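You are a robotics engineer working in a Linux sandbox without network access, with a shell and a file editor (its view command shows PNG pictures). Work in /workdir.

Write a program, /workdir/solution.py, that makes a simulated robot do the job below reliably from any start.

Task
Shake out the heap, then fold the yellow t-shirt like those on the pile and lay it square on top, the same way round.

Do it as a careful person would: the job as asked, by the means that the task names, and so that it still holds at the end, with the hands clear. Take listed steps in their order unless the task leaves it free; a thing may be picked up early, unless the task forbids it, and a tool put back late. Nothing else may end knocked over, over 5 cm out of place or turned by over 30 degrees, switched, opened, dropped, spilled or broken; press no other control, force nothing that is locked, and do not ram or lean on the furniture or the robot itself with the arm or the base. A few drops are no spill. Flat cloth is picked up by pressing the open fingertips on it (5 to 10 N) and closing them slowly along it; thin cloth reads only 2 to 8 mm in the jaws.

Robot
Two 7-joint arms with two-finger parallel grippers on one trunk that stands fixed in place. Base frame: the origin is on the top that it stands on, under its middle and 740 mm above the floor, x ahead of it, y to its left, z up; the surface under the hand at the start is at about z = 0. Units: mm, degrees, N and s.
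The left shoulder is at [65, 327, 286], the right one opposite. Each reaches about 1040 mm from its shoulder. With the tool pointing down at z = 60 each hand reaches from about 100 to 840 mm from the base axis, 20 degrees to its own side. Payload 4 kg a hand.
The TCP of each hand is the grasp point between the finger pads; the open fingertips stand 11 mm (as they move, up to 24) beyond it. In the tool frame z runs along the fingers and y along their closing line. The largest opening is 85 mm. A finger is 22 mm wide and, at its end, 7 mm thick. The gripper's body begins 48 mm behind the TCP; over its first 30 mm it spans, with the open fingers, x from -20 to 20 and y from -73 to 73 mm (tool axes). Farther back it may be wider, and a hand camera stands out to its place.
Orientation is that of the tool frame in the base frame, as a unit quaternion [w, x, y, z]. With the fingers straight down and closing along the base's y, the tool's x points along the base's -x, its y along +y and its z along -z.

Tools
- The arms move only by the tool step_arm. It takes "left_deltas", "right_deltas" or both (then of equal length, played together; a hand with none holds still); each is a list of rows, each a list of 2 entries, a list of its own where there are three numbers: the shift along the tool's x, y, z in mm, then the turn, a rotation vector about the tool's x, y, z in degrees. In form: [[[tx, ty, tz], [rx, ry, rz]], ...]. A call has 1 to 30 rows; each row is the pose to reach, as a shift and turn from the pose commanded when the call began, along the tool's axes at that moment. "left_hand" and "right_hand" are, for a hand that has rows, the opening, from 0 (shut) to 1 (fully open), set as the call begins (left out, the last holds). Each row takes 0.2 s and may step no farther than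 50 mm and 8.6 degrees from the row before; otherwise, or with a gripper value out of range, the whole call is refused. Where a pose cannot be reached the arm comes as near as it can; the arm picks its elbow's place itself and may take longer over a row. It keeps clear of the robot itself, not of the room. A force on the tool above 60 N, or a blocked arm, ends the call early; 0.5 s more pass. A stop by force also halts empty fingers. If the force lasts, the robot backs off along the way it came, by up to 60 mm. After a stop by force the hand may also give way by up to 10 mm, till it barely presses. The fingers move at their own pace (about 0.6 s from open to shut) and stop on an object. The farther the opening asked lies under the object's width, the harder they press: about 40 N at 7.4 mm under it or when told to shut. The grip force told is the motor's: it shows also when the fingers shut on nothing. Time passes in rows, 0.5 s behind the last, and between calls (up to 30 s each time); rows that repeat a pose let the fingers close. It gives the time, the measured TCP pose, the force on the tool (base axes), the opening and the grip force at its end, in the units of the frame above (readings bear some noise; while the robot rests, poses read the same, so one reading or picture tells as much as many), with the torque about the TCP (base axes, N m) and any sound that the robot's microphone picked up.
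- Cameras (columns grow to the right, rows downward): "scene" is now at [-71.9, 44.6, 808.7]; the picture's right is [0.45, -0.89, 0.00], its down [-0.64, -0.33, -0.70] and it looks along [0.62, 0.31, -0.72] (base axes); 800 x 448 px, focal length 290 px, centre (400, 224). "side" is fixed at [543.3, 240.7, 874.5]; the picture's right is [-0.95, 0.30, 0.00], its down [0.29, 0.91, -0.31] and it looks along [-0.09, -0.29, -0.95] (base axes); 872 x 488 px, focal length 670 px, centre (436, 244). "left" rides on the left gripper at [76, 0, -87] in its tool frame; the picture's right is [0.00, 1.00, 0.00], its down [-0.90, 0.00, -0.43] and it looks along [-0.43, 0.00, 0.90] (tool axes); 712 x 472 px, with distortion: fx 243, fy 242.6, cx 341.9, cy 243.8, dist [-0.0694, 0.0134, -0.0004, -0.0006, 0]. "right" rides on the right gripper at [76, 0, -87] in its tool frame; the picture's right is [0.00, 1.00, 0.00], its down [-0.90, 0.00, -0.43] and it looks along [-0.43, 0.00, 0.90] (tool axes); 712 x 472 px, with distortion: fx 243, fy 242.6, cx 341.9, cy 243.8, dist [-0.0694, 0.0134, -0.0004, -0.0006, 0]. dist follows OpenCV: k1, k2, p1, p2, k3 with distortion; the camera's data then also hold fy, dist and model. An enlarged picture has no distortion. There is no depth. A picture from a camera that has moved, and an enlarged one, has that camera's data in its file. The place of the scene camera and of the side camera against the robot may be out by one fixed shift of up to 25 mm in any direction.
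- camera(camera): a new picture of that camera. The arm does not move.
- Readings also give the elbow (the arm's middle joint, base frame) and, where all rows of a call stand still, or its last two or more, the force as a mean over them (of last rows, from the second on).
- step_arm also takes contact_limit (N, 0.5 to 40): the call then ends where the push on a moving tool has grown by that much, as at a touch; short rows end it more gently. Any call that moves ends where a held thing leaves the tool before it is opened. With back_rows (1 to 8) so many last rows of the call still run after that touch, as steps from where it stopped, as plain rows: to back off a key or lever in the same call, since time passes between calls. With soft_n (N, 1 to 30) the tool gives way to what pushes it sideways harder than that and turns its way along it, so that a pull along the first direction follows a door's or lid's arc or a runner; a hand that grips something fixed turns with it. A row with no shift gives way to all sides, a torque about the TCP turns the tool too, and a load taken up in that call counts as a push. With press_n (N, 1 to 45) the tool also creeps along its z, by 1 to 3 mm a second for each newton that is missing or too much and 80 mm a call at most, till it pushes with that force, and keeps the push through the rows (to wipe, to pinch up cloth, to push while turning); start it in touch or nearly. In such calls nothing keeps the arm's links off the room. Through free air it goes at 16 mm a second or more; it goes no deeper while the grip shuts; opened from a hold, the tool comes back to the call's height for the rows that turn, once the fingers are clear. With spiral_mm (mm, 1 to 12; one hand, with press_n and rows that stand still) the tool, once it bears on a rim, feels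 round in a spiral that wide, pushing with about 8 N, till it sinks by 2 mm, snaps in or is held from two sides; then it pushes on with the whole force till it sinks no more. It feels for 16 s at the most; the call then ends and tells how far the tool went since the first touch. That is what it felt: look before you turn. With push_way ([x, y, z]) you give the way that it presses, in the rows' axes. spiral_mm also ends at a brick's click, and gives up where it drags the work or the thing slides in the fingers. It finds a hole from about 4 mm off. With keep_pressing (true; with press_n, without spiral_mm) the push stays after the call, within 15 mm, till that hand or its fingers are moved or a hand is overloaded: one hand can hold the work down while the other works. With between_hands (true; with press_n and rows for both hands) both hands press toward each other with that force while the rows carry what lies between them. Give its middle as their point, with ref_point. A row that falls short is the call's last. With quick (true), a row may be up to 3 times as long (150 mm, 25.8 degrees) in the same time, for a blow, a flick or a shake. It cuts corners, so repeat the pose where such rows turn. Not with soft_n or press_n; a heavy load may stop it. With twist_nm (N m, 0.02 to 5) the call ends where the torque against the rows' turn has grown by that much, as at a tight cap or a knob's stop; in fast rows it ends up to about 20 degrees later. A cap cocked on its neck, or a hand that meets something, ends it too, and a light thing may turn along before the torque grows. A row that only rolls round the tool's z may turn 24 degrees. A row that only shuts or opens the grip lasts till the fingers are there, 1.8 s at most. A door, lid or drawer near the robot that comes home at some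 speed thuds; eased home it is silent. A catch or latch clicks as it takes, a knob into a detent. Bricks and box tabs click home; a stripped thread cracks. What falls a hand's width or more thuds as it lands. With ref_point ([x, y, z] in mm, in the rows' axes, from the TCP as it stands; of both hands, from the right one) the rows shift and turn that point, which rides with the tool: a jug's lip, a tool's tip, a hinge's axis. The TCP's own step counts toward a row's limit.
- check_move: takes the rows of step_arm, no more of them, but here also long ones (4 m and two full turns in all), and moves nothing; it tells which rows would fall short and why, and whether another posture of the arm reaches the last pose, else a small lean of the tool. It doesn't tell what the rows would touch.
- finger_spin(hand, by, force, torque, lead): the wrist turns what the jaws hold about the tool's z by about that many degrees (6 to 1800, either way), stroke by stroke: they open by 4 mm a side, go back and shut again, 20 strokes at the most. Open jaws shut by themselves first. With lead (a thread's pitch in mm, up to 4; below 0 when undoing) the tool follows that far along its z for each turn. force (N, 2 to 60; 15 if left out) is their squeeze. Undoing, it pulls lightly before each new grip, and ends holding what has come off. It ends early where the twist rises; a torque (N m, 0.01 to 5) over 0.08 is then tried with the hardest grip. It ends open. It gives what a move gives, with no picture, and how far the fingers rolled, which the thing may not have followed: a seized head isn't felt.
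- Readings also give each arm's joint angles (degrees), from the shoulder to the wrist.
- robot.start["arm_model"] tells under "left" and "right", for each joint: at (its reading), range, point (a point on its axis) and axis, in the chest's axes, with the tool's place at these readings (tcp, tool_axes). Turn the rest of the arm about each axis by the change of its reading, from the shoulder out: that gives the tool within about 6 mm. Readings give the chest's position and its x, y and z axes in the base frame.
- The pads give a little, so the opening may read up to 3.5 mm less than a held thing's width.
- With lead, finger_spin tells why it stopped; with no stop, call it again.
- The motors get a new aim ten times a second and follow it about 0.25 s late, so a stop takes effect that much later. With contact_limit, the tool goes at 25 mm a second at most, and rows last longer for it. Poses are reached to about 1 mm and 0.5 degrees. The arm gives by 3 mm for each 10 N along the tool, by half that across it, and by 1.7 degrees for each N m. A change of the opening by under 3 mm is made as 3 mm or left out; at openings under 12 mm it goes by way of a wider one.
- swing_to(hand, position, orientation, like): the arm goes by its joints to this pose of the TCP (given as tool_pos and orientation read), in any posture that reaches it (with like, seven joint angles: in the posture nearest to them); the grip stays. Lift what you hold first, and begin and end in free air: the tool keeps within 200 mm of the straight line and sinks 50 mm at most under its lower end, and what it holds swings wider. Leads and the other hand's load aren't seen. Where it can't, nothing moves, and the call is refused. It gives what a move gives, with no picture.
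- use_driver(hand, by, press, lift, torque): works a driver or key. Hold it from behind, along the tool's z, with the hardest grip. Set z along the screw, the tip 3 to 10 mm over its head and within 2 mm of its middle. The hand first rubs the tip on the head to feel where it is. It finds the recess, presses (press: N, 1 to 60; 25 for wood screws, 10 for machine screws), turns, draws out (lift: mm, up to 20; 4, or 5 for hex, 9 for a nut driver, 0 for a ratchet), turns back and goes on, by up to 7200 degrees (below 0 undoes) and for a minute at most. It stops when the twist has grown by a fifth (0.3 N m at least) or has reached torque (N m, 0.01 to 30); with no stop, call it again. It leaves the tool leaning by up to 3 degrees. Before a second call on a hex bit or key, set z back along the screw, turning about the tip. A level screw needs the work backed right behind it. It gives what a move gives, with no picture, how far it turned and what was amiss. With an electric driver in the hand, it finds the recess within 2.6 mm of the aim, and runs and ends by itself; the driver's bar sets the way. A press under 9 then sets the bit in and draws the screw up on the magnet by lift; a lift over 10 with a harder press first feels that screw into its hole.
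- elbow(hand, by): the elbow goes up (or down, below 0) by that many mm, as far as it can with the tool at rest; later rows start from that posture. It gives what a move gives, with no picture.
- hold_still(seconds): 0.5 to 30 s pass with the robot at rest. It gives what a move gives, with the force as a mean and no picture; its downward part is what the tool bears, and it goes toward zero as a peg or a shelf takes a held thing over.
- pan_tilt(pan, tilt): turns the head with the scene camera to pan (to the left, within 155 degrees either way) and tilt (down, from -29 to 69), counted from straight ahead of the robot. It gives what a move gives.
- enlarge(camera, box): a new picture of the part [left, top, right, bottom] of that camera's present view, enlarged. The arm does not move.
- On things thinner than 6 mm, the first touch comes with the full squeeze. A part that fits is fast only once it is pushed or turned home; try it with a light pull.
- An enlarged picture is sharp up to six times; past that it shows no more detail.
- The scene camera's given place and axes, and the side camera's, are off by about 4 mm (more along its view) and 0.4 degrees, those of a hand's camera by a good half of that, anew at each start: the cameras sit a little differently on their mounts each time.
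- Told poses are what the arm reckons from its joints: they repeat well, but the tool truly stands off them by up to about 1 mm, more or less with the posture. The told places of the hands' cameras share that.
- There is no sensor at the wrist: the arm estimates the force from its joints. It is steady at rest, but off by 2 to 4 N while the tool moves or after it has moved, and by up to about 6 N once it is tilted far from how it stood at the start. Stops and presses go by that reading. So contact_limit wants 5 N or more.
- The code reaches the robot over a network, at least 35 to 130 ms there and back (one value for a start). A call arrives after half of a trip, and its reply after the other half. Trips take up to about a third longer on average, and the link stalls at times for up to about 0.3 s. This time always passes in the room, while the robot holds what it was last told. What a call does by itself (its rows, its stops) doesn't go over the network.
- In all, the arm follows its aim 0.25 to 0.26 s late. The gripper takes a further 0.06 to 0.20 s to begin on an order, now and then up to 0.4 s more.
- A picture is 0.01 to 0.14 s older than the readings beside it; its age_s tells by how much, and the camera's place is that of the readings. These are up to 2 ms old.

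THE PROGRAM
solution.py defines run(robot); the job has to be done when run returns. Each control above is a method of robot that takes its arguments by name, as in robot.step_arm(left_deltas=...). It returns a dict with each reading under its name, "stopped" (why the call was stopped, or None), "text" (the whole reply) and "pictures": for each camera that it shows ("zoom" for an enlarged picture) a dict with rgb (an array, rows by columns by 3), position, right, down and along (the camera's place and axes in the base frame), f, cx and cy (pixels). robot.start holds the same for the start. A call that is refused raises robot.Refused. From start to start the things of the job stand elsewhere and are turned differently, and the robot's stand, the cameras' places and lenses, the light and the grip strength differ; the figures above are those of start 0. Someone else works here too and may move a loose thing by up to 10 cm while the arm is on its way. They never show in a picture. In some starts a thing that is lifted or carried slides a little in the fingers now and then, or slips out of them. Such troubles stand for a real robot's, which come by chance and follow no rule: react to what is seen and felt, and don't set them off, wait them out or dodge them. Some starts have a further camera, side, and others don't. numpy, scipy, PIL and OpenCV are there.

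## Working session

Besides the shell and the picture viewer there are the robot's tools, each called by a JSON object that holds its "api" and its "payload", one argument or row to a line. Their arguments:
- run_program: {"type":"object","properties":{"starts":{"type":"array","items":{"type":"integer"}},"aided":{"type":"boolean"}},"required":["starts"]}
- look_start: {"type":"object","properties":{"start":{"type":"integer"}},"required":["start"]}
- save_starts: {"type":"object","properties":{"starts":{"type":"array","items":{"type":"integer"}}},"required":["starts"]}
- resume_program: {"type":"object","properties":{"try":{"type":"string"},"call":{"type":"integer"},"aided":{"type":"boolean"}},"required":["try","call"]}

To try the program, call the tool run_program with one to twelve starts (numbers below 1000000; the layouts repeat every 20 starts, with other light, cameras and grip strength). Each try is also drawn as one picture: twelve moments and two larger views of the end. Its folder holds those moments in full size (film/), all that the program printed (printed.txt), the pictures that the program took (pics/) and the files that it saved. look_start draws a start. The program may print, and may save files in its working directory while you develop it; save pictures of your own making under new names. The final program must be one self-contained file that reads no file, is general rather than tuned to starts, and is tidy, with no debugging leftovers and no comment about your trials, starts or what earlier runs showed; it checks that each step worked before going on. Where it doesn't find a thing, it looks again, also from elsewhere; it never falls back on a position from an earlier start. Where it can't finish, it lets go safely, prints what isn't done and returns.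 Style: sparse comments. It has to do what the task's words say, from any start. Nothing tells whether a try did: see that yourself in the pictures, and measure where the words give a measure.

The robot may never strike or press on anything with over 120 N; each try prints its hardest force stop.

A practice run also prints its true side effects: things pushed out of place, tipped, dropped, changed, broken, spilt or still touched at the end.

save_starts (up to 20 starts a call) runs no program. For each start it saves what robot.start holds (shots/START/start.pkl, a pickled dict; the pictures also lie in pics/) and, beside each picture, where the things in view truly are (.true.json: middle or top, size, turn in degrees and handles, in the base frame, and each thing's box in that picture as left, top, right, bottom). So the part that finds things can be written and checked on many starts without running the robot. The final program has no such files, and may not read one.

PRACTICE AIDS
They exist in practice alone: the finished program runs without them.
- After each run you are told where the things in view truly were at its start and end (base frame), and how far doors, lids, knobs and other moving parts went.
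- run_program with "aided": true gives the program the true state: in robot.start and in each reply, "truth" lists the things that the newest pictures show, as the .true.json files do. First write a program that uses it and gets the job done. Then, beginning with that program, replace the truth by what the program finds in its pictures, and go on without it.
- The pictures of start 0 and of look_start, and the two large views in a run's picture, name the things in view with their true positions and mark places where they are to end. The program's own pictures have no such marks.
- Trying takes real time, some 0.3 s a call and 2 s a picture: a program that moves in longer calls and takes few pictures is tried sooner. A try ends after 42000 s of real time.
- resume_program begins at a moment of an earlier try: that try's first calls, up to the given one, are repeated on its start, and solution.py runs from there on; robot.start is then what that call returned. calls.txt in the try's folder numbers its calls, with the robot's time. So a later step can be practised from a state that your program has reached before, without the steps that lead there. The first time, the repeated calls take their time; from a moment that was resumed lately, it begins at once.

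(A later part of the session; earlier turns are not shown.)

```bash
cd /workdir && cat src/motion.py src/room.py
```

```text
# ---------------------------------------------------------------- arms

LEFT, RIGHT = HANDS = ('left', 'right')
OTHER = {LEFT: RIGHT, RIGHT: LEFT}
TIP = 24.0  # the shut fingertips stand this far beyond the TCP
WRIST_PLAY = 158.0
# Balls round the camera, its counterpart and the jaws: their places from the fingertips in the tool's axes, and radii.
HAND = np.array([(76, 0, -111, 33), (60, 0, -165, 33), (-38, 0, -135, 22), (0, 52, -75, 22), (0, -52, -75, 22), (0, 0, -75, 30), (0, 0, -30, 22)])


def pose(xy, z, yaw, lean=(0, 0)):
    """Place of the shut fingertips, bearing of the camera's side, and the fingers' lean as a level vector in degrees."""
    return vec(xy[:2], z, yaw, lean)


def at_height(p, z):
    return pose(p, z, p[3], p[4:])


def pointing(lean):
    angle = norm(lean)[..., None]
    return np.concatenate([np.radians(lean) * np.sinc(angle / 180), -np.cos(np.radians(angle))], -1)


def orientation(p):
    return Rot.from_rotvec(vec(-across(p[4:]), 0), degrees=True) * Rot.from_euler('ZX', [p[3], 180], degrees=True)


class Arms:
    def __init__(self, robot):
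        self.robot, self.now = robot, robot.start
        self.shoulder, self.links, self.pose = {}, {}, {}
        for hand in HANDS:
            model = robot.start['arm_model'][hand]
            joints = np.array(model['point']) + robot.start['chest position']
            self.shoulder[hand] = vec(joints[0][:2], joints[1][2])
            ends = np.vstack([joints[[1, 3, 5]], vec(model['tcp']) + robot.start['chest position']])
            self.links[hand] = norm(np.diff(ends, axis=0)) + [0, 0, TIP]
            self.pose[hand] = self.read_pose(hand, 0)

    def turn(self, hand):
        return Rot.from_quat(np.roll(self.now[hand + '_orientation'], -1))

    def tip(self, hand):
        return vec(self.now[hand + '_tool_pos']) + self.turn(hand).apply(UP * TIP)

    def width(self, hand):
        return self.now[hand + '_grip_width']

    def force(self, hand):
        return vec(self.now[hand + '_ft_force'])

    def swivel(self, hand):
        return abs(self.now[hand + '_joint angles'][2])

    def read_pose(self, hand, near):
        fingers = self.turn(hand).apply(UP)
        lean = unit(fingers[:2]) * np.degrees(np.arccos(np.clip(-fingers[2], -1, 1)))
        level = Rot.from_rotvec(vec(across(lean), 0), degrees=True) * self.turn(hand)
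        return vec(self.tip(hand), near + wrap(bearing(level.apply([1, 0, 0])) - near), lean)

    def at(self, hand, xy=None, z=None, yaw=None):
        """The hand's present pose with these parts changed."""
        p = self.pose[hand]
        return pose(*[old if new is None else new for old, new in zip((p[:2], p[2], p[3]), (xy, z, yaw))], p[4:])

    def heading(self, hand, p):
        return bearing(vec(p)[:2] - self.shoulder[hand][:2])

    def plain(self, hand, xy, z):
        return pose(xy, z, self.heading(hand, xy))

    def bends(self, hand, p, lean):
        """Turn of the arm, then its shoulder, elbow and wrist angles, with the elbow uppermost."""
        upper, fore, tool = self.links[hand]
        fingers = pointing(lean)
        d = p[:3] - tool * fingers - self.shoulder[hand]
        r, z = norm(d[..., :2]), d[..., 2]
        elbow = np.arccos(np.clip((r * r + z * z - upper ** 2 - fore ** 2) / (2 * upper * fore), -1, 1))
        shoulder = np.arctan2(r, z) - np.arctan2(fore * np.sin(elbow), upper + fore * np.cos(elbow))
        outward = (d[..., :2] * fingers[..., :2]).sum(-1) / r
        wrist = np.arccos(np.clip(outward * np.sin(shoulder + elbow) + fingers[..., 2] * np.cos(shoulder + elbow), -1, 1))
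        return np.degrees([np.arctan2(d[..., 1], d[..., 0]), shoulder, elbow, wrist])

    def reaching_lean(self, hand, p, along=None, limit=100):
        """The lean nearest to the pose's own, changed along one bearing, with which the arm gets there."""
        heading = self.heading(hand, p)
        changes = np.arange(-limit, limit, .5)
        leans = p[4:] + changes[np.argsort(np.abs(changes)), None] * way(heading if along is None else along)
        turn, _, elbow, wrist = self.bends(hand, p, leans)
        good = (elbow > 28) & (elbow < 139) & (wrist < 106) & (np.abs(wrap(turn - heading)) < 60)
        return leans[good.argmax()] if good.any() else None

    def reachable(self, hand, p, along=None, limit=100):
        """The pose with its lean and yaw changed as far as the arm needs."""
        lean = self.reaching_lean(hand, p, along, limit)
        lean = p[4:] if lean is None else lean
        turn = self.bends(hand, p, lean)[0]
        return pose(p, p[2], np.clip(p[3], turn - WRIST_PLAY, turn + WRIST_PLAY), lean)

    def balls(self, hand, p):
        """Centres and radii of balls that cover the arm in this pose."""
        p = self.reachable(hand, p)
        (turn, slope, _, _), (upper, _, tool) = self.bends(hand, p, p[4:]), self.links[hand]
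        shoulder, fingers = self.shoulder[hand], pointing(p[4:])
        joints = [shoulder * [1, 1, 0], shoulder, shoulder + upper * vec(way(turn) * way(slope)[1], way(slope)[0]),
                  p[:3] - tool * fingers, p[:3] - 120 * fingers]
        arm = np.vstack([np.linspace(a, b, 9)[1:] for a, b in zip(joints, joints[1:])])
        return np.vstack([arm, p[:3] + orientation(p).apply(HAND[:, :3])]), vec([50] * 24, [45] * 8, HAND[:, 3])

    def gap(self, poses):
        """The room between the two arms; a hand without a pose stays where it is."""
        (a, ra), (b, rb) = (self.balls(h, poses.get(h, self.pose[h])) for h in HANDS)
        return (norm(a[:, None] - b) - ra[:, None] - rb).min()

    def least_gap(self, *ways):
        """The least room between the arms on the way from the first of these poses to the last."""
        at, least = {**self.pose, **ways[0]}, self.gap(ways[0])
        for goal in ways[1:]:
            n = int(max(np.abs(p - at[h]).max() for h, p in goal.items()) / 45) + 1
            for k in np.arange(1, n + 1) / n:
                least = min(least, self.gap({h: at[h] + (goal.get(h, at[h]) - at[h]) * k for h in HANDS}))
            at.update(goal)
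        return least

    def swing(self, hand, p):
        aim = self.reachable(hand, p)
        turn, shoulder, elbow, wrist = self.bends(hand, aim, aim[4:])
        sign = 1 if hand == LEFT else -1
        like = vec(-sign * turn, shoulder, 0, elbow, 0, wrist, sign * (turn - aim[3]))
        self.now = self.robot.swing_to(hand=hand, position=(p[:3] - orientation(aim).apply(UP * TIP)).tolist(),
                                       orientation=np.roll(orientation(aim).as_quat(), 1).tolist(), like=like.tolist())
        self.pose[hand] = p

    def raise_elbow(self, hand, play=22):
        """Takes the elbow back to the top if it has wandered; the tool stays at rest."""
        if play < self.swivel(hand) < 85 and abs(self.now[hand + '_joint angles'][1]) > 12:
            self.now = self.robot.elbow(hand=hand, by=150)

    def settle(self, hand, play):
        """Restores the usual posture, by a swing if need be; tells whether the arm has it."""
        self.raise_elbow(hand)
        try:
            if self.swivel(hand) > play:
                self.swing(hand, self.pose[hand])
        except self.robot.Refused:
            log('REFUSED')  #DEV
            return False
        return True

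    def aimed(self, hand):
        """The TCP's commanded place and turn: a pressing tool stands back from its aim."""
        fingers = self.turn(hand).apply(UP)
        push = -self.force(hand) @ fingers
        return vec(self.now[hand + '_tool_pos']) + fingers * .3 * push * (push > 5), self.turn(hand)

    def rows(self, ways, step, twist):
        """Cuts a list of {hand: pose} into rows of TCP places and turns, short enough for the tool and for every joint."""
        def state(hand, p):
            p = self.reachable(hand, p)
            angles, turn = self.bends(hand, p, p[4:]), orientation(p)
            return p[:3] - turn.apply(UP * TIP), turn, vec(angles, angles[0] - p[3])

        def length(a, b):
            return max(norm(b[0] - a[0]) / step, np.degrees((a[1].inv() * b[1]).magnitude()) / twist, np.abs(b[2] - a[2]).max() / 10.5, 1e-6)

        def between(a, b, k):
            return a[0] + k * (b[0] - a[0]), a[1] * Rot.from_rotvec(k * (a[1].inv() * b[1]).as_rotvec()), a[2] + k * (b[2] - a[2])

        at = {h: self.pose[h] for h in HANDS if any(h in w for w in ways)}
        rows = [{h: (*self.aimed(h), state(h, p)[2]) for h, p in at.items()}]
        for goal in ways:
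            goal = {**at, **goal}
            n = int(max(np.abs(goal[h] - at[h]).max() for h in at) / 12) + 1
            fine = [rows[-1]] + [{h: state(h, at[h] + (goal[h] - at[h]) * k) for h in at} for k in np.arange(1, n + 1) / n]
            cost = np.cumsum([0] + [max(length(a[h], b[h]) for h in at) for a, b in zip(fine, fine[1:])])
            for c in np.linspace(0, cost[-1], int(np.ceil(cost[-1])) + 1)[1:]:
                i = min(np.searchsorted(cost, c), n)
                rows.append({h: between(fine[i - 1][h], fine[i][h], (c - cost[i - 1]) / (cost[i] - cost[i - 1])) for h in at})
            at = goal
        return rows[1:], at

    def deltas(self, rows):
        call = {}
        for hand in rows[0]:
            origin, turn = self.aimed(hand)
            call[hand + '_deltas'] = [[turn.inv().apply(r[hand][0] - origin).tolist(),
                                       (turn.inv() * r[hand][1]).as_rotvec(degrees=True).tolist()] for r in rows]
        return call

    def move(self, *ways, step=46, grip=None, **options):
        """Runs through the poses, with the openings (mm) set first; tells whether the hands got to the last."""
        grip = grip or {}
        ways = [{**{h: self.pose[h] for h in grip}, **(ways[0] if ways else {})}, *ways[1:]]
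        if step > 48:
            options['quick'] = True
        rows, goal = self.rows(ways, step, 16 if step > 48 else 8)
        for first in range(0, len(rows), 30):
            part = rows[first:first + 30]
            self.now = self.robot.step_arm(**self.deltas(part), **{h + '_hand': w / 85 for h, w in grip.items()}, **options)
            if self.now['stopped'] or any(norm(self.aimed(h)[0] - part[-1][h][0]) > 8 for h in goal):
                break
        arrived = all(norm(self.tip(h) - goal[h][:3]) < 14 for h in goal)
        for hand, p in goal.items():
            self.pose[hand] = p if arrived else self.read_pose(hand, p[3])
        return arrived

    def viewpoint(self, hand, target, z=400, beside=None):
        """A pose from which the hand's camera looks down on the target, clear of the other hand's pose if that is given."""
        heading = self.heading(hand, target)
        for tilt in sorted(np.arange(-30, 66, 2.0), key=lambda t: abs(t - 12)):
            c, s = way(tilt)
            back = 76 * c - 111 * s + (z + 76 * s + 111 * c) * np.tan(np.radians(tilt - 12))
            p = pose(target[:2] - way(heading) * back, z, heading, way(heading) * tilt)
            if (p[:2] - self.shoulder[hand][:2]) @ way(heading) > 230 and self.reaching_lean(hand, p, limit=.5) is not None:
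                if beside is None or self.gap({hand: p, OTHER[hand]: beside}) > 50:
                    return p
        return self.plain(hand, self.shoulder[hand][:2] + way(heading) * 300, z)

    def picture(self, camera):
        pic = self.robot.camera(camera=camera)['pictures'][camera]
        if camera in HANDS:
            pic['other arm'] = self.balls(OTHER[camera], self.pose[OTHER[camera]])
        return pic


# ---------------------------------------------------------------- table and pile

class Frame:
    """Level axes, of either handedness."""

    def __init__(self, origin, x, y):
        self.origin, self.x, self.y, self.axes = origin, x, y, np.array([x, y])
        self.sense = np.sign(across(x) @ y)

    def __call__(self, x, y):
        return self.origin + x * self.x + y * self.y

    def place(self, xy):
        return self.origin + xy @ self.axes

    def local(self, xy):
        return (xy - self.origin) @ self.axes.T


class Pile:
    """A box whose frame has y toward the collar."""

    def __init__(self, x, y, heading, width, length, height):
        self.frame = Frame(vec(x, y), way(heading - 90), way(heading))
        self.size, self.height = vec(width, length), height
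        self.mark, self.sticking_out = None, 0.0

    def distance(self, xy):
        beyond = np.abs(self.frame.local(xy)) - self.size / 2
        return norm(np.maximum(beyond, 0)) + np.minimum(beyond.max(-1), 0)

    def sight_gap(self, eye, xy, z=0.0):
        """How far the lines from the eye to these places at height z pass beside the pile."""
        levels = (eye[2] - np.linspace(8, self.height, 4)) / (eye[2] - z)
        return np.min([self.distance(eye[:2] + (xy - eye[:2]) * k) for k in levels], 0)


def solid(mask, radius):
    return morph(ndi.binary_fill_holes(morph(mask, cv2.MORPH_CLOSE, radius)), cv2.MORPH_OPEN, 1)


def ink(rgb, cloth, res):
    """How strongly each cell of the cloth is printed on: darker and greyer than the cloth around it."""
    usual = cv2.medianBlur(rgb, 2 * int(22 / res) + 1).astype(np.float32) + 5
    rgb = rgb.astype(np.float32) + 5
    greyer = cv2.GaussianBlur(rgb[..., 2] / rgb[..., 0] - usual[..., 2] / usual[..., 0], (0, 0), 2.5 / res)
    darker = 1 - rgb[..., 0] / usual[..., 0]
    return morph(cloth, cv2.MORPH_ERODE, 9 / res) * np.clip((darker - .04) / .06, 0, 1) * np.clip((greyer - .005 - .15 * darker) / .015, 0, 1)


def find_pile(pics, inside, old=None):
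    """The folded pile: the squarest yellow thing on the table, with the print at the end away from its collar."""
    grid = Grid((350, 0), 800, 4) if old is None else Grid(old.frame.origin, 280, 4)
    views = [look_down(pic, grid, 35) for pic in pics]
    shown = sum(seen * 1.0 for _, seen in views)
    cloth = sum((solid(yellow(rgb), 1) & seen) * 1.0 for rgb, seen in views) > .7 * shown
    depth = ndi.distance_transform_edt(solid(cloth & (inside(grid.xy) > 0), 1)) * grid.res
    cores, count = ndi.label(depth > 65)
    best = (.8, None)
    for core in range(1, count + 1):
        blob = (ndi.distance_transform_edt(cores != core) * grid.res < 90) & (depth > 0)
        box = cv2.minAreaRect(grid.xy[morph(blob, cv2.MORPH_OPEN, 4)].astype(np.float32))
        if min(box[1]) > 165:
            best = max(best, (blob.sum() * grid.res ** 2 / np.prod(np.add(box[1], grid.res)), box), key=lambda b: b[0])
    if best[1] is None:
        return None
    centre, (length, width), heading = best[1]
    return fit_pile(pics, Pile(*centre, heading, width, length, 40 if old is None else old.height))


def fit_pile(pics, guess):
    """Takes the height from the print's parallax, the box from its outline, and the way round from the print's place."""
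    grid = Grid(guess.frame.origin, 240, 2)
    rims, prints = [], []
    for pic in filter(on_hand, pics):
        eye = vec(pic['position'])
        rgb, seen = look_down(pic, grid, guess.height)
        cloth = solid(yellow(rgb), 2)
        rim = grid.xy[cloth & ~morph(cloth, cv2.MORPH_ERODE, 1) & morph(seen, cv2.MORPH_ERODE, 3)][::3]
        rims.append((eye, rim[np.abs(guess.sight_gap(eye, rim, guess.height)) < 25]))
        top = guess.distance(grid.xy) < -5
        if (cloth & seen)[top].mean() > .85:
            prints.append((eye, cv2.GaussianBlur(ink(rgb, cloth & seen & top, grid.res), (0, 0), 1.2)))
    if not prints or sum(len(rim) for _, rim in rims) < 100 or max(p.sum() for _, p in prints) < 5:
        return None

    def printed(z):
        cells = [grid.cell(eye[:2] + (grid.xy - eye[:2]) * (eye[2] - guess.height) / (eye[2] - z)) for eye, _ in prints]
        return np.array([cv2.remap(p, c.astype(np.float32), None, cv2.INTER_LINEAR) for (_, p), c in zip(prints, cells)])

    def agreement(z):
        layers = printed(z)
        return (layers.sum(0) ** 2).sum() / (layers ** 2).sum()

    def misfit(p):
        return vec(*[Pile(*p, height).sight_gap(eye, rim, guess.height) for eye, rim in rims])

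    height = guess.height if len(prints) < 2 else max(np.arange(16, 90, 2.0), key=agreement)
    start = vec(guess.frame.origin, bearing(guess.frame.y), guess.size)
    x, y, heading, width, length = box = optimize.least_squares(misfit, start, loss='cauchy', f_scale=5, max_nfev=25).x
    mark = grid.xy.reshape(-1, 2)[cv2.GaussianBlur(printed(height).sum(0), (0, 0), 12).argmax()]
    quarter = int(np.round(wrap(bearing(vec(x, y) - mark) - heading) / 90))
    pile = Pile(x, y, heading + 90 * quarter, *((length, width) if quarter % 2 else (width, length)), height)
    pile.mark, pile.sticking_out = mark, np.percentile(misfit(box), 99)
    return pile


def short(value, wanted):
    return (np.maximum(wanted - value, 0) / 10) ** 2


def crossing(line):
    """What it costs to have the left hand this far from the right one."""
    return short(-abs(wrap(bearing(line) - 90)), -45 - norm(line) / 12) * 2


class Room:
    """The free table, as maps of what it costs to put cloth or a hand at each place."""

    def __init__(self, table, arms):
        self.normals, self.offsets = table
        self.arms, self.bases = arms, {h: arms.shoulder[h][:2] for h in HANDS}
        self.grid = Grid((300, 0), 1250, 5)
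        self.pile, self.top, self.maps = None, 0.0, {}
        self.whim, self.chance = 0.0, np.random.default_rng(0)

    def inside(self, xy):
        return (self.offsets - xy @ self.normals.T).min(-1)

    def rest(self, hand):
        return self.bases[hand] + way(25 if hand == LEFT else -25) * 410

    def put_pile(self, pile):
        self.pile, xy = pile, self.grid.xy
        edge, beside, mast = self.inside(xy), pile.distance(xy), norm(xy)
        out = {h: norm(xy - self.bases[h]) for h in HANDS}
        posts = np.minimum(mast - 10, np.minimum(*out.values())) - 48
        roomy = .004 * (short(edge, 90) + short(beside, 110))
        maps = {'lie': .07 * short(edge, 5) + .3 * short(edge, -110) + short(beside, 5) + .5 * short(posts, 0) + roomy,
                'flat': short(edge, 8) + short(beside, 22) + short(posts, 15) + roomy,
                'taut': short(beside, 22) + short(posts, 0),
                'rim': short(beside, 32)}
        for h in HANDS:
            aside = np.abs(bearing((xy - self.bases[h]).T).T)
            body = short(mast, 170) + short(out[OTHER[h]], 160) + short(out[h], 170) + 9 * short(-aside, -66)
            maps['high', h] = body + .03 * short(-out[h], -720)
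            resting = np.linspace(self.bases[OTHER[h]], self.rest(OTHER[h]), 6)
            maps['alone', h] = maps['high', h] + .3 * short(np.min([norm(xy - p) for p in resting], 0), 200)
            maps['low', h] = body + .05 * short(out[h], 260) + .05 * short(-out[h], -730) + .05 * short(beside, 35)
            maps['pinch', h] = (body + .08 * short(out[h], 270) + .08 * short(-out[h], -700) + short(-out[h], -820)
                                + short(edge, 30) + short(beside, 48) + roomy)
        self.maps = {kind: values.astype(np.float32) for kind, values in maps.items()}

    def cost(self, kind, xy):
        column, row = np.clip(np.round(self.grid.cell(xy)).astype(int), 0, 2 * self.grid.n).T
        return self.maps[kind][row, column]

    def crowding(self, left, right):
        """What it costs to have the fingertips at these two points."""
        yaw = bearing(left - right)
        gap = self.arms.gap({LEFT: pose(left, left[2], wrap(yaw)), RIGHT: pose(right, right[2], wrap(yaw + 180))})
        return crossing((left - right)[:2]) + .6 * short(gap, 50)

    def place(self, spots, pairs, senses):
        """The cheapest frame and its cost, for a list of (map, point, weight) and pairs of places of the two hands in it."""
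        n, options = self.grid.n, []
        for angle, sense in itertools.product(np.arange(0, 360, 5.0), senses):
            axes = np.array([-sense * across(way(angle)), way(angle)])
            if sum(crossing((left - right)[:2] @ axes) for left, right in pairs) > 30:
                continue
            total = self.whim * self.chance.random()
            for kind, point, weight in spots:
                column, row = n + np.round(point[:2] @ axes / self.grid.res).astype(int)
                total = total + weight * self.maps[kind][row - 110:row + 111:2, column - 70:column + 91:2]
            row, column = np.unravel_index(total.argmin(), total.shape)
            options.append((total.min(), Frame(self.grid.place((n - 70 + 2 * column, n - 110 + 2 * row)), *axes)))
        best = np.inf, None
        for cost, frame in sorted(options, key=lambda option: option[0]):
            if cost < best[0]:
                cost += sum(self.crowding(*[vec(frame.place(p[:2]), p[2]) for p in pair]) for pair in pairs)
                best = min(best, (cost, frame), key=lambda option: option[0])
        return best

    def floor(self, xy):
        """The lowest safe height of the fingertips."""
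        return np.interp(self.pile.distance(xy), [18, 30], [self.top + 14, -30])
```

```bash
cd /workdir && cat src/shirt.py
```

```text
# ---------------------------------------------------------------- the shirt

# The flat shirt: x from its middle line, y from the hem to the collar.
HALF = np.array([(176, 0), (178, 291), (222, 276), (275, 371), (150, 438), (66, 468), (52, 479)], float)
OUTLINE = np.vstack([HALF, (0, 467), HALF[::-1] * [-1, 1]])
BODY, MIDDLE = 176.0, 238.0  # half the width, and where it is folded in half
PRINT, LETTERS, NECK = vec(0, 295), vec(0, 266), vec(0, 470)
HEM, SLEEVE, ARM, SHOULDER = vec(155, 21), vec(245, 361), vec(200, 387), vec(135, 421)
# Where the shirt can be held, and how poor a hold that is.
HOLDS = (ARM, 0), (HEM, 1), (SLEEVE, 2), (vec(155, 75), 5), (SHOULDER, 6)
WAIST = np.array([(140, MIDDLE + 3), (-140, MIDDLE + 3)])
OPENING = 38.0  # of the jaws, for a pinch
PLEAT = OPENING / 2  # cloth that a pinch takes up on either side
SIDE_CREASE = 104.0  # from the shirt's middle line
SHEET = Grid((0, MIDDLE), 440, 3)

Hold = collections.namedtuple('Hold', 'point place inward flat flaw hand', defaults=[True, 0, None])


class Lost(Exception):
    pass


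class Shape:
    """An outline that can be matched to the cloth's rim."""

    def __init__(self, polygon):
        inside = SHEET.fill(polygon)
        self.field = SHEET.res * (ndi.distance_transform_edt(~inside) - ndi.distance_transform_edt(inside))
        self.field -= np.sign(self.field) * SHEET.res / 2
        self.edge = SHEET.xy[inside & (self.field > -2)]
        self.core = SHEET.xy[::3, ::3][self.field[::3, ::3] < -12]

    def outside(self, xy):
        return ndi.map_coordinates(self.field, SHEET.cell(np.atleast_2d(xy)).T[::-1], order=1, mode='nearest')

    def match(self, rim, flaps, hinge):
        """Moves two flaps, joined loosely at the hinge's points, until their common outline runs along the rim."""
        pivot = rim.mean(0)

        def moved(p):
            turns = [np.array([way(a), way(a + 90)]) for a in p[4:]]
            return [Frame((f.origin - pivot) @ turn + pivot + shift, *f.axes @ turn) for f, turn, shift in zip(flaps, turns, (p[:2], p[2:4]))]

        def misfit(p):
            a, b = moved(p)
            return vec(np.minimum(self.outside(a.local(rim)), self.outside(b.local(rim))), *[*(a.place(hinge) - b.place(hinge)) / 3] * 12)

        best = np.full(6, .1)
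        for scale in (15, 5):
            best = optimize.least_squares(misfit, best, loss='cauchy', f_scale=scale, x_scale=10, max_nfev=30).x
        return moved(best)


FLAT = Shape(OUTLINE)


class Sight:
    """The hands' pictures merged into one view of the cloth from above, at height z."""

    def __init__(self, pics, room, centre, z, half=440):
        self.grid = grid = Grid(centre, half, 2.5)
        slant, cloth, self.ink, self.rough = np.full(grid.xy.shape[:2], np.inf), False, 0, 0
        for pic in pics:
            eye = vec(pic['position'])
            rgb, seen = look_down(pic, grid, z)
            angle = norm(grid.xy - eye[:2]) / eye[2]
            take = seen & (angle < slant) & (room.pile.sight_gap(eye, grid.xy, z) > 12)
            found = solid(yellow(rgb), 1)
            slant, cloth = np.where(take, angle, slant), np.where(take, found, cloth)
            self.ink = np.where(take, ink(rgb, found, grid.res), self.ink)
            shade = np.log(rgb[..., 0].astype(np.float32) + 5)
            self.rough = np.where(take, cv2.GaussianBlur(shade, (0, 0), 4) - cv2.GaussianBlur(shade, (0, 0), 1), self.rough)
        self.known = np.isfinite(slant) & (room.inside(grid.xy) > 0)
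        parts, _ = ndi.label(morph(cloth & self.known, cv2.MORPH_OPEN, 2))
        areas = np.bincount(parts.ravel()) * grid.res ** 2
        areas[0] = 0
        self.cloth = cloth & self.known & morph(areas[parts] > max(1200, areas.max() / 8), cv2.MORPH_DILATE, 4)
        self.bare = self.known & ~self.cloth
        rim = self.cloth & morph(self.bare, cv2.MORPH_DILATE, 1)
        self.points, self.rim = grid.xy[self.cloth], grid.xy[rim]
        self.from_rim = ndi.distance_transform_edt(~rim) * grid.res

    def read(self, image, xy):
        column, row = np.moveaxis(self.grid.cell(xy), -1, 0)
        return ndi.map_coordinates(image.astype(np.float32), np.atleast_1d(row, column), order=0)

    def traced(self, line, slack=9):
        """The share of these places that the cloth's rim runs along."""
        return np.mean((self.read(self.from_rim, line) < slack) & (self.read(self.known, line) > 0))

    def crossed(self, line, slack=14):
        """The share of these places that are in view but far from the cloth's rim."""
        return np.mean((self.read(self.from_rim, line) > slack) & (self.read(self.known, line) > 0))

    def end(self, tip):
        """Where to pinch an end of the cloth, the direction inward, and how blunt or hidden that end is."""
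        near = self.points[norm(self.points - tip) < 45]
        inward = unit(near.mean(0) - tip)
        hidden = 1 - self.read(self.bare, tip - inward * 10)[0]
        return tip + inward * 20, inward, len(near) * self.grid.res ** 2 / 300 + 30 * hidden

    def print_near(self, xy):
        """The middle of the print, if it shows near this place."""
        weights = self.ink[self.cloth] * (norm(self.points - xy) < 110)
        log('   ink', round(weights.sum() * 6.25))  #DEV
        return weights @ self.points / weights.sum() if weights.sum() * self.grid.res ** 2 > 170 else None

    def neckline(self, frame, near):
        """The middle of the front's deep neckline in this frame, if its seam shows all round."""
        seams = ndi.maximum_filter(np.clip(self.rough, 0, .02), 3) * morph(self.cloth, cv2.MORPH_ERODE, 2)
        seams = seams - np.median(seams[self.cloth])
        arc, places = way(np.linspace(198, 342, 30)).T, Grid(near, 45, 3).xy.reshape(-1, 1, 2)
        arcs = [(arc * size) @ [way(turn), way(turn + 90)] for size in ((62, 64), (70, 62), (78, 60)) for turn in (-12, 0, 12)]
        shown = np.array([self.read(seams, frame.place(places + arc)).reshape(-1, 6, 5).mean(2) for arc in arcs])
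        log('   neck', round(shown.min(2).max() * 1000, 1))  #DEV
        return places[(shown.min(2) + shown.mean(2))[1].argmax(), 0] if shown.min(2).max() > .012 else None


def hanging(left, right):
    """The shirt's frame as it hangs from these two points: y toward the left hand, x down its longer flap."""
    middle, line = (left + right) / 2, unit(left - right)
    depths = (OUTLINE - middle) @ across(line)
    return Frame(middle, across(line) * (1 if depths.max() > -depths.min() - 4 * np.sign(across(line)[1]) else -1), line)


def single(hung, point, from_crease=45, from_flap=15):
    """Whether this point lies clear of the crease and of the other flap."""
    x, y = hung.local(point)
    return abs(x) > from_crease and FLAT.outside(hung(-x, y))[0] > from_flap


class Shirt:
    """Explains a sight as the shirt, doubled over between two grips. Its frame places the flap that trails farther."""

    def __init__(self, sight, lay, span, meant=None):
        self.sight, self.lay = sight, lay
        raster = Grid((220, 0), 390, 6)
        places = lay.place(raster.xy)
        cloth = sight.read(sight.cloth, places) > 0
        weight = sight.read(sight.known, places) * np.clip((raster.xy[..., 0] + 30) / 110, .2, 1)

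        def overlap(grips, shift):
            moved, flaps = Frame(shift[:2], way(shift[2]), way(shift[2] + 90)), hanging(*grips).local(OUTLINE)
            model = raster.fill(moved.place(flaps)) | raster.fill(moved.place(flaps * [-1, 1]))
            model &= raster.xy[..., 0] > min(shift[0], -10) - 10
            return weight[model & cloth].sum() / (weight[model | cloth].sum() + 1)

        def refine(grips):
            shift, best = start, overlap(grips, start)
            for step in (16, 16, 16, 8, 8, 4):
                for change in np.vstack([np.eye(3), -np.eye(3)]) * [step, step, step / 4]:
                    score = overlap(grips, shift + change)
                    if score > best:
                        shift, best = shift + change, score
            return best, grips, shift

        ring = cv2.findContours((FLAT.field < -18).astype(np.uint8), cv2.RETR_EXTERNAL, cv2.CHAIN_APPROX_NONE)[0][0]
        ring, start = SHEET.place(ring[::8, 0]), vec(-20, 0, 0)
        pairs = [(a, b) for a in ring[ring[:, 0] >= 0] for b in ring if abs(norm(a - b) - np.clip(span, 150, 520)) < 50]
        pairs = sorted(pairs, key=lambda grips: -overlap(grips, start))[:16] + ([meant] if meant else [])
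        self.fit, self.grips, shift = max(map(refine, pairs), key=lambda r: r[0] + .05 * (r[1] is meant))
        self.hung, moved = hanging(*self.grips), Frame(shift[:2], way(shift[2]), way(shift[2] + 90))
        flaps = [lay.place(moved.place(self.hung.local(np.eye(3)[:, 1:]) * [side, 1])) for side in (1, -1)]
        self.flaps = [Frame(origin, x - origin, y - origin) for origin, x, y in flaps]
        rim = sight.rim[lay.local(sight.rim)[:, 0] > 40][::3]
        if len(rim) > 30:
            self.flaps = FLAT.match(rim, self.flaps, np.array(self.grips))
        self.frame = self.flaps[0]

    def trails(self, point):
        return self.hung.local(point)[0] > 0

    def flap(self, point):
        return self.flaps[0 if self.trails(point) else 1]

    def edge_near(self, point, radius=50):
        return self.flap(point).place(FLAT.edge[norm(FLAT.edge - point) < radius])

    def face_up(self, expected=None):
        """Whether the longer flap lies face up."""
        if self.sight.print_near(self.flap(PRINT).place(PRINT)) is not None:
            return self.trails(PRINT)
        if single(self.hung, LETTERS, 35, 10) and self.sight.read(self.sight.cloth, self.flap(LETTERS).place(LETTERS))[0]:
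            return not self.trails(LETTERS)
        if self.sight.neckline(self.flap(NECK), NECK) is not None:
            return self.trails(NECK)
        return not self.trails(NECK) if expected is None else expected

    def holds(self, held):
        """Where the shirt can be taken: parts that lie flat and clear, and the two ends that it was laid by."""
        found = []
        for point, flaw in [(p * [side, 1], flaw) for p, flaw in HOLDS for side in (1, -1)]:
            edge, flap = self.edge_near(point), self.flap(point)
            if single(self.hung, point) and self.sight.traced(edge) > .45 + self.sight.crossed(edge):
                found.append(Hold(point, flap.place(point), unit((vec(0, MIDDLE) - point) @ flap.axes), True, flaw + 3 * (not self.trails(point))))
        points = self.sight.points[self.lay.local(self.sight.points)[:, 0] < 70]
        for hand, grip, sign in zip(HANDS, self.grips, (1, -1)):
            corner = min(HEM, SLEEVE, key=lambda corner: norm(corner - np.abs(grip))) * [np.sign(grip[0]), 1]
            if hand in held:
                found.append(Hold(grip, held[hand], None, False, (norm(corner - grip) / 35) ** 2, hand))
            elif norm(corner - grip) < 70 and len(points):
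                spot, inward, blunt = self.sight.end(points[np.argmax(points @ (sign * self.lay.y - .3 * self.lay.x))])
                if blunt < 10:
                    found.append(Hold(corner, spot, inward, False, 7))
        return found

    def waist(self):
        """The two holds at the waist, if it lies flat and clear with the print on top."""
        sight, frame, core = self.sight, self.frame, FLAT.core[self.hung.local(FLAT.core)[:, 0] > 45]
        mark = sight.print_near(frame.place(PRINT))
        if mark is None or self.fit < .85 or not all(self.trails(w) and single(self.hung, w, 10, -10) for w in WAIST):
            return None
        bare = sight.read(sight.bare, frame.place(core))
        band = (np.abs(core[:, 1] - MIDDLE + 40) < 90) & (np.abs(core[:, 0]) < BODY - 15)
        seams = [frame.place(np.linspace((side * BODY, 70), (side * BODY, MIDDLE), 50)) for side in (1, -1)]
        ends = max(sight.traced(frame.place(FLAT.edge[norm(FLAT.edge - (0, y)) < 150])) for y in (0, 2 * MIDDLE))
        log('   waist', np.round([bare.mean(), bare[band].mean(), *map(sight.traced, seams), *map(sight.crossed, seams), ends], 2).tolist(), frame.local(mark))  #DEV
        if (bare.mean() > .14 or bare[band].mean() > .04 or max(map(sight.crossed, seams)) > .45 or max(map(sight.traced, seams)) < .25
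                or ends < .25 and norm(frame.local(mark) - PRINT) > 18):
            return None
        x, y = frame.local(sight.rim).T
        holds = []
        for point, side in zip(WAIST, (1, -1)):
            beyond = (side * x - BODY)[(np.abs(side * x - BODY) < 16) & (np.abs(y - MIDDLE + 25) < 45)]
            holds.append(Hold(point, frame.place(point) + side * frame.x * (np.median(beyond) if len(beyond) > 12 else 0), -side * frame.x))
        return holds


class Halved:
    """The shirt as it lies folded in half: its frame has y from the crease to the collar's middle."""

    def __init__(self, sight, lay):
        self.sight, self.frame = sight, None
        x, y = lay.local(sight.rim).T
        x, y = (c[(np.abs(x + PLEAT) < 60) & (np.abs(y) < 125)] for c in (x, y))
        self.mark = sight.print_near(lay(PRINT[1] - MIDDLE - PLEAT, 0))
        if self.mark is not None and len(x) > 40:
            slope, offset = stats.siegelslopes(x, y)
            up = unit(lay.x - slope * lay.y)
            frame = Frame(self.mark - up * ((self.mark - lay(offset, 0)) @ up), -across(up), up)
            neck = sight.neckline(frame, NECK - (0, MIDDLE))
            self.skew = 0 if neck is None else neck[0]
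            self.frame = Frame(frame(self.skew, 0), frame.x, frame.y)
            local = self.frame.local(sight.points)
            self.length = np.percentile(local[np.abs(local[:, 0]) < SIDE_CREASE, 1], 99.7)

    def edge(self, y, half):
        return self.frame.place(np.linspace((-half, y), (half, y), 60))

    def neat(self):
        sight, frame = self.sight, self.frame
        if frame is None:
            return False
        x, y = frame.local(sight.points).T
        sides = frame.place(np.array([(side * (SIDE_CREASE + 22), y) for side in (1, -1) for y in range(15, 200, 10)]))
        plain = (np.abs(x) < SIDE_CREASE - 8) & (y > 12) & (y < 200) & (np.hypot(x, y - MIDDLE) > 82) & ((np.abs(x) > 70) | (y > 128))
        wrinkled, narrow = np.mean(sight.rough[sight.cloth][plain] > .03), sight.read(sight.bare, sides).mean()
        crease, hem = sight.crossed(self.edge(0, SIDE_CREASE + 15), 9), sight.crossed(self.edge(self.length - 10, SIDE_CREASE), 16)
        log('   halved', frame.origin, round(bearing(frame.y)), 'length', round(self.length), 'skew', self.skew, 'mark', frame.local(self.mark)[1].round(), np.round([narrow, crease, hem, wrinkled, np.percentile(sight.rough[sight.cloth][plain], 98)], 3).tolist())  #DEV
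        return (abs(self.length - MIDDLE - 4) < 17 and abs(frame.local(self.mark)[1] + MIDDLE - PRINT[1]) < 13
                and abs(self.skew) < 22 and narrow < .1 and crease < .2 and hem < .4 and wrinkled < .05)
```

```bash
cd /workdir && sed -n 1,330p src/job.py
```

```text
# ---------------------------------------------------------------- the job

ALONG_CREASE = 194.0, 20.0  # where the collar end's hand and the other one hold the halved shirt
# The hands' way over the pile that doubles both sides under: toward the held side, and above the pile's top.
TUCK = (84, 396), (3, 335), (-121, 212), (-45, 128), (48, 36), (82, 20)
PARTS = [vec(x, y) for x in np.linspace(-BODY, BODY, 6) for y in np.linspace(0, 440, 7)] + [vec(-260, 350), vec(260, 350)]
RIM = np.vstack([np.linspace(a, b, int(norm(b - a) / 40) + 1, endpoint=False) for a, b in zip(OUTLINE, np.roll(OUTLINE, 1, 0))])
DRAG = 520.0
PATIENCE = 800.0  # seconds
PATIENCE = 380.0  #DEV


class Stuck(Exception):
    pass


def middle(poses):
    return (poses[LEFT][:2] + poses[RIGHT][:2]) / 2


def apart(poses):
    return poses[LEFT][:2] - poses[RIGHT][:2]


def abreast(poses, centre, z, span, turn=0.0):
    """Both hands on a level line, turned with it from these poses; when close together, their wrists lean apart."""
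    line, splay = way(bearing(apart(poses)) + turn), np.clip((290 - span) / 10, 0, 10)
    return {h: pose(centre + s * line * span / 2, z, poses[h][3] + turn, -s * line * splay) for h, s in zip(HANDS, (1, -1))}


class Folder:
    def __init__(self, robot):
        self.arms = Arms(robot)
        self.room, self.plans = None, {}
        self.gripping, self.corner = set(), dict.fromkeys(HANDS)  # the corner that each hand is taken to hold, if any
        self.over_pile, self.held_on = False, False

    # ---- looking

    def survey(self):
        arms = self.arms
        for hand in HANDS:
            arms.swing(hand, arms.plain(hand, arms.shoulder[hand][:2] + (330, 0), 420))
        arms.now = arms.robot.pan_tilt(pan=0, tilt=55)
        pics = [arms.picture('scene')]
        for x, y in ((330, 300), (640, 200), (400, 520), (450, 130)):
            arms.move({LEFT: arms.viewpoint(LEFT, vec(x, y), 450), RIGHT: arms.viewpoint(RIGHT, vec(x, -y), 450)}, step=100)
            pics += [arms.picture(hand) for hand in HANDS]
            if len(pics) >= 5:
                self.room = Room(find_table(pics), arms)
                pile = find_pile(pics, self.room.inside)
                if pile is not None:
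                    self.room.top = pile.height + 15
                    self.note_pile(pile)
                    return pics
        raise Stuck('the pile was not found')

    def feel_pile(self):
        """Takes the pile's height from a light touch."""
        arms, pile = self.arms, self.room.pile
        hand = self.nearest_hand(pile.frame.origin)
        spot = arms.plain(hand, pile.frame.origin, pile.height + 35)
        self.go({hand: at_height(spot, 250), OTHER[hand]: self.rest(OTHER[hand])}, {hand: spot}, step=70, grip={hand: 0})
        if not arms.move({hand: arms.at(hand, z=8)}, contact_limit=6):
            self.room.top = arms.tip(hand)[2]
        log('felt', arms.tip(hand), arms.force(hand))  #DEV
        self.go({hand: arms.at(hand, z=250)}, step=100)

    def note_pile(self, pile):
        self.room.put_pile(pile)
        self.plans = {}
        log('pile', pile.frame.origin, round(bearing(pile.frame.y)), pile.size, pile.height, 'table', self.room.offsets, bearing(self.room.normals[0]))  #DEV

    def view(self, centre, aside=130):
        """Pictures from above this place, by the hands that are free."""
        arms, pics = self.arms, []
        if self.gripping:
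            (holder,) = self.gripping
            hand = OTHER[holder]
            centre = centre + 50 * unit(centre - arms.pose[holder][:2])
            stops = [{hand: arms.viewpoint(hand, centre + k * way(arms.heading(hand, centre)), beside=arms.pose[holder])} for k in (-110, 70)]
        else:
            stops = [{h: arms.viewpoint(h, centre + (0, aside * s)) for h, s in zip(HANDS, (1, -1))}]
        for stop in stops:
            self.go(stop, step=100, grip={h: 85 for h in stop})
            pics += [arms.picture(hand) for hand in stop]
        self.watch_pile(pics)
        return pics

    def look(self, centre, z=3):
        sight = Sight(self.view(centre), self.room, centre, z)
        dump(sight)  #DEV
        if len(sight.points) < 500:
            raise Lost('the shirt is not where it was laid')
        return sight

    def watch_pile(self, pics):
        """Finds the pile anew if bare table shows where it stood."""
        pile = self.room.pile
        grid = Grid(pile.frame.origin, 170, 4)
        top = pile.distance(grid.xy) < -12
        views = [look_down(pic, grid, pile.height) for pic in pics]
        bare = [(top & seen & ~solid(yellow(rgb), 1)).sum() / top.sum() for rgb, seen in views if seen[top].mean() > .6]
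        if bare and min(bare) > .06 and not self.gripping:
            self.measure_pile()

    def view_pile(self):
        """Pictures from above the pile's two sides."""
        arms, frame = self.arms, self.room.pile.frame
        near = self.nearest_hand(frame.origin)
        pics = []
        self.go({OTHER[near]: self.rest(OTHER[near])}, step=100)
        for aside in (-110, 110):
            self.go({near: arms.viewpoint(near, frame(aside, 0), 340)}, step=100, grip={near: 85})
            pics.append(arms.picture(near))
        return pics

    def measure_pile(self):
        old = self.room.pile
        pile = find_pile(self.view_pile(), self.room.inside, old)
        log('pile now', *([pile.frame.origin, round(bearing(pile.frame.y), 1), pile.size, pile.height] if pile else []))  #DEV
        if pile is not None and np.abs(pile.size - old.size).max() < 16:
            if norm(pile.frame.origin - old.frame.origin) > 20:
                self.note_pile(pile)
            self.room.pile = pile

    # ---- gripping

    def nearest_hand(self, xy):
        return min(HANDS, key=lambda h: self.room.cost(('low', h), xy) + norm(xy - self.room.bases[h]) / 100)

    def rest(self, hand):
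        return self.arms.plain(hand, self.room.rest(hand), 330)

    def go(self, *ways, **options):
        """A move that keeps above the pile and clear of the other arm, and makes sure that the cloth is still held."""
        arms, fine, at = self.arms, [], dict(self.arms.pose)
        for goal in ways:
            path = [{h: at[h] + (p - at[h]) * k for h, p in goal.items()} for k in np.linspace(0, 1, 13)[1:]]
            low = [w for w in path if any(p[2] < self.room.floor(p[:2]) for p in w.values())]
            fine += [{h: at_height(p, max(p[2], self.room.floor(p[:2]))) for h, p in w.items()} for w in low[::2] + [goal]]
            at.update(goal)
        if arms.least_gap({}, *fine) < min(2, arms.gap({}) - 3):
            log('   gap', arms.least_gap({}, *fine), arms.pose, fine[-1], [f.name for f in traceback.extract_stack()[-4:-1]])  #DEV
            raise Lost('the arms would meet')
        arrived = arms.move(*fine, **options)
        held = {h for h in self.gripping if arms.width(h) > 1}
        if held != self.gripping:
            self.gripping = held
            raise Lost('the cloth slipped out')
        if not arrived and 'contact_limit' not in options:
            raise Lost('a hand did not get there')

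    def wrist(self, hand, yaws, xy, turn=0.0, later=None):
        """Of these yaws, the one that leaves the wrist most room here and, turned, at a later place; and its largest twist."""
        now = self.arms.heading(hand, xy)
        then = now if later is None else self.arms.heading(hand, later)
        yaws = [now + wrap(yaw - now) + k for yaw in yaws for k in (0, -360, 360)]
        twist, yaw = min((max(abs(y - now) + 10, abs(y + turn - then)), y) for y in yaws)
        return np.clip(yaw, now - WRIST_PLAY, now + WRIST_PLAY), twist

    def stance(self, hand, xy, yaws, turn=0.0, later=None, lean=(0, 0)):
        """The pose for a pinch with both fingertips level."""
        heading, (yaw, _) = self.arms.heading(hand, xy), self.wrist(hand, yaws, xy, turn, later)
        for share in np.linspace(0, 1, 7):
            facing = yaw + share * wrap(heading - yaw, 180)
            p = pose(xy, 0, facing, way(facing) * (way(facing) @ lean))
            reaching = self.arms.reaching_lean(hand, p, along=facing, limit=14 + 36 * share)
            if reaching is not None:
                return pose(xy, 0, facing, reaching)
        return pose(xy, 0, heading)

    def pinch(self, spots, inward, thickness=3.0, opening=OPENING):
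        """Presses the open fingertips on the cloth and shuts them; a hand that misses tries farther inward."""
        arms = self.arms
        for hand in spots:
            self.corner[hand] = None
            arms.settle(hand, 70)
        for _ in range(3):
            self.go({h: at_height(p, max(85 + thickness, .5 * arms.pose[h][2])) for h, p in spots.items()},
                    step=100, grip={h: opening for h in spots})
            for hand in spots:
                arms.settle(hand, 45)
            if min(self.room.pile.distance(p[:2]) for p in spots.values()) < 50:
                self.go({h: arms.at(h, z=max(self.room.top + 18, thickness + 20)) for h in spots})
                self.go({h: arms.at(h, z=thickness + 1) for h in spots}, contact_limit=10)
            else:
                self.go({h: arms.at(h, z=thickness + 14) for h in spots}, {h: arms.at(h, z=thickness + 1) for h in spots})
            arms.move(*[{h: arms.at(h) for h in spots}] * 2, press_n=7)
            arms.move(*[{h: arms.at(h, z=arms.tip(h)[2]) for h in spots}] * 3, press_n=7, grip={h: 0 for h in spots})
            arms.move({h: arms.at(h, z=arms.tip(h)[2] + 6) for h in spots})
            self.gripping |= {h for h in spots if arms.width(h) > 1}
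            spots = {h: pose(p[:2] + inward[h] * 8, 0, p[3], p[4:]) for h, p in spots.items() if h not in self.gripping}
            if not spots:
                return
            self.go({h: arms.at(h, z=arms.pose[h][2] + 50) for h in spots})
        raise Lost('the cloth could not be pinched')

    def release(self, hands=HANDS, slide=0, opening=36, rise=3):
        """Opens the jaws; a slide then unrolls the edge that they held."""
        arms = self.arms
        self.gripping -= set(hands)
        arms.move(grip={h: opening for h in hands})
        slid = {h: arms.at(h, arms.pose[h][:2] + slide, arms.pose[h][2] + rise) for h in hands}
        away = unit(apart(arms.pose)) * np.clip(280 - self.span(), 0, 120)
        ends = [{h: p + pose(away * (share - (h == RIGHT)), 90, 0) for h, p in slid.items()} for share in (.5, 0, 1)]
        self.go(slid, min(ends, key=lambda end: sum(self.room.cost(('high', h), p[:2]) for h, p in end.items()) // 3))

    def span(self):
        return norm(apart(self.arms.pose))

    def pair(self, centre, z, span, turn=0.0):
        return abreast(self.arms.pose, centre, z, span, turn)

    def carry(self, centre, z, span, line):
        """Lifts what both hands hold, and takes it to this place and line."""
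        start, first = middle(self.arms.pose), max(self.span(), 260)
        turn = wrap(bearing(line) - 90) - wrap(bearing(apart(self.arms.pose)) - 90)
        shares = zip((0, .2, .4, .6, .8, 1), (.35, .65, .85, 1, 1, 1))
        self.go(*[self.pair(start + (centre - start) * k, z * up, first + (span - first) * k, turn * k) for k, up in shares], step=70)
        for hand in HANDS:
            self.arms.raise_elbow(hand)

    # ---- from a heap to an open shirt

    def take_heap(self, xy):
        """Looks again from nearer, and takes the top of the heap."""
        arms, hand = self.arms, min(HANDS, key=lambda h: self.room.cost(('low', h), xy) + 3 * (h == LEFT))
        self.go({hand: arms.viewpoint(hand, xy, 330), OTHER[hand]: self.rest(OTHER[hand])}, step=100)
        pics = [arms.picture(hand)]
        self.watch_pile(pics)
        sight = Sight(pics, self.room, xy, 35, 300)
        if len(sight.points) < 1000:
            raise Lost('the heap is not where it was')
        xy = sight.points.mean(0)
        self.go({hand: arms.plain(hand, xy, 170), OTHER[hand]: self.rest(OTHER[hand])}, step=100)
        for z in (62, 30):
            self.go({hand: arms.plain(hand, xy, z)}, grip={hand: 60})
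            arms.move(grip={hand: 0})
            arms.move({hand: arms.at(hand, z=z + 40)})
            if arms.width(hand) > 1:
                self.gripping.add(hand)
                return
            arms.move(grip={hand: 60})
        raise Lost('the heap could not be taken')

    def take_corner(self, corners):
        """Pinches one of these corners with one hand, if either can."""
        options = [(self.room.cost(('pinch', h), c.place) + c.flaw + 5 * (c.point[1] < MIDDLE), h, c) for c in corners for h in HANDS]
        cost, hand, corner = min(options, key=lambda option: option[0], default=(np.inf, None, None))
        if cost < 20:
            self.go({OTHER[hand]: self.rest(OTHER[hand])}, step=100)
            self.pinch({hand: self.stance(hand, corner.place, bearing(corner.inward) + vec(0, 180))}, {hand: corner.inward})
            self.corner[hand] = corner.point

    def take_middle(self, sight, centre, crease=vec(1, 0)):
        """Pinches the cloth near this place with one hand, with the jaws across the crease."""
        depth = ndi.distance_transform_edt(sight.cloth)[sight.cloth] * sight.grid.res
        centre = centre + crease * self.room.chance.uniform(-35, 35)
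        costs = {h: self.room.cost(('pinch', h), sight.points) + 3 * short(depth, 24) + (norm(sight.points - centre) / 30) ** 2 for h in HANDS}
        hand = min(HANDS, key=lambda h: costs[h].min() + 3 * (h == LEFT))
        spot = sight.points[costs[hand].argmin()]
        self.go({OTHER[hand]: self.rest(OTHER[hand])}, step=100)
        self.pinch({hand: self.stance(hand, spot, bearing(crease) + vec(0, 180))}, {hand: unit(sight.points.mean(0) - spot)}, 14, 46)

    def take_anywhere(self):
        """Takes the shirt from wherever it lies, on the table or on the pile."""
        arms, room, on_pile = self.arms, self.room, self.over_pile
        centre, self.over_pile = room.pile.frame.origin, False
        for place in [centre] if on_pile else np.array([(480, 0), (480, 330), (400, -380), (680, 0), (250, 0)]):
            points = Sight(self.view(place, 170), room, place, 15, 560).points
            if len(points) > (4000 if on_pile else 1000):
                sight = self.look(points.mean(0), 10)
                return self.take_middle(sight, sight.points.mean(0))
        if not on_pile:
            raise Stuck('the shirt is not on the table')
        hand = self.nearest_hand(centre)
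        self.go({OTHER[hand]: self.rest(OTHER[hand])}, step=100)
        self.pinch({hand: self.stance(hand, centre, [arms.heading(hand, centre)])}, {hand: room.pile.frame.x * 3}, room.top + 10, 46)

    def take_tail(self, hold_on):
        """Lifts the shirt and draws it out on the table, then pinches the end that trails last."""
        arms, room, (hand,) = self.arms, self.room, self.gripping
        top, low, tails = (590, 210, (130, 270)) if hold_on else (390, 110, (240, 330))
        end, tails = vec(0, DRAG, low), [vec(0, y, 0) for y in tails]
        spots = [(('alone', hand), vec(0, 0), 1), (('alone', hand), end, .5), (('low', hand), end, .5)]
        spots += [('flat', vec(x, y), .15) for x in (-110, -40, 40, 110) for y in np.linspace(tails[0][1] - 70, DRAG, 6)]
        pairs = [(end, tail) if hand == LEFT else (tail, end) for tail in tails] if hold_on else []
        plans = {h: room.place(spots + [(('pinch', h), tail, 1) for tail in tails], pairs, [1]) for h in ([OTHER[hand]] if hold_on else HANDS)}
        taker = min(plans, key=lambda h: plans[h][0] + 8 * (h == LEFT))
        line = plans[taker][1]
        log('plan tail', hand, taker, round(plans[taker][0], 1), line.origin, round(bearing(line.y)))  #DEV
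        yaws = bearing(line.y) + vec(0, 180)
        yaw, _ = self.wrist(hand, yaws + (0 if hold_on else 90), line(0, 0), later=line(0, DRAG))
        self.go({hand: arms.at(hand, z=max(arms.pose[hand][2], top * .6)), OTHER[hand]: self.rest(OTHER[hand])},
                {hand: pose(line(0, 0), top, yaw)}, step=70, grip={OTHER[hand]: 85})
        arms.raise_elbow(hand)
        # The tip trails only if it is dragged as it lands.
        self.go({hand: arms.at(hand, line(0, 330), top - 160)}, {hand: arms.at(hand, line(0, DRAG), low)})
        if not hold_on:
            self.gripping = set()
            arms.move(grip={hand: 85})
        other, centre = arms.pose[hand] if hold_on else self.rest(OTHER[taker]), line.place(np.mean(tails, 0)[:2])
        self.go({taker: arms.viewpoint(taker, centre, 280, other), OTHER[taker]: other}, step=100)
        sight = Sight([arms.picture(taker)], room, centre, 6, 300)
        dump(sight)  #DEV
        points = sight.points[line.local(sight.points)[:, 1] < DRAG - (170 if hold_on else 50)]
        if len(points) < 100:
            self.corner[hand] = None
            raise Lost('no end of the shirt lies within reach')
        far = norm(points - line(0, DRAG)) - 4 * np.maximum(room.cost(('pinch', taker), points) - 20, 0)
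        spot, inward, _ = sight.end(points[far.argmax()])
        stances = [self.stance(taker, spot, options) for options in (yaws, yaws[:1], yaws[1:])]
        self.pinch({taker: max(stances, key=lambda p: min(arms.gap({taker: at_height(p, 100)}), 30))}, {taker: inward}, thickness=5, opening=46)
        self.corner[taker] = HEM if hold_on and self.corner[hand][1] > MIDDLE else SLEEVE

    def stretch(self, z):
        """Draws the held edge taut; gives the span at which it hangs straight."""
        self.go(self.pair(middle(self.arms.pose), z, 590), step=25, contact_limit=6)
        return np.clip(self.span() - 14 - .25 * max(self.span() - 430, 0), 250, 530)

    def shake(self, z, span, size):
        centre, flick = middle(self.arms.pose), across(unit(apart(self.arms.pose))) * size
        up, down = self.pair(centre + flick, z + 1.2 * size, span - 10), self.pair(centre - flick, z - size / 3, span - 10)
        self.go(up, down, down, up, up, down, down, up, up, self.pair(centre, z, span), step=140)

    def spread(self, lay, depth, span=None, shake=45, keep=None):
        """Shakes the held shirt out and draws it down along the frame's -x, so that it trails flat; gives the span."""
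        z = depth + 45
        self.carry(lay(depth * .6, 0), z, span or max(self.span() - 20, 260), lay.y)
```

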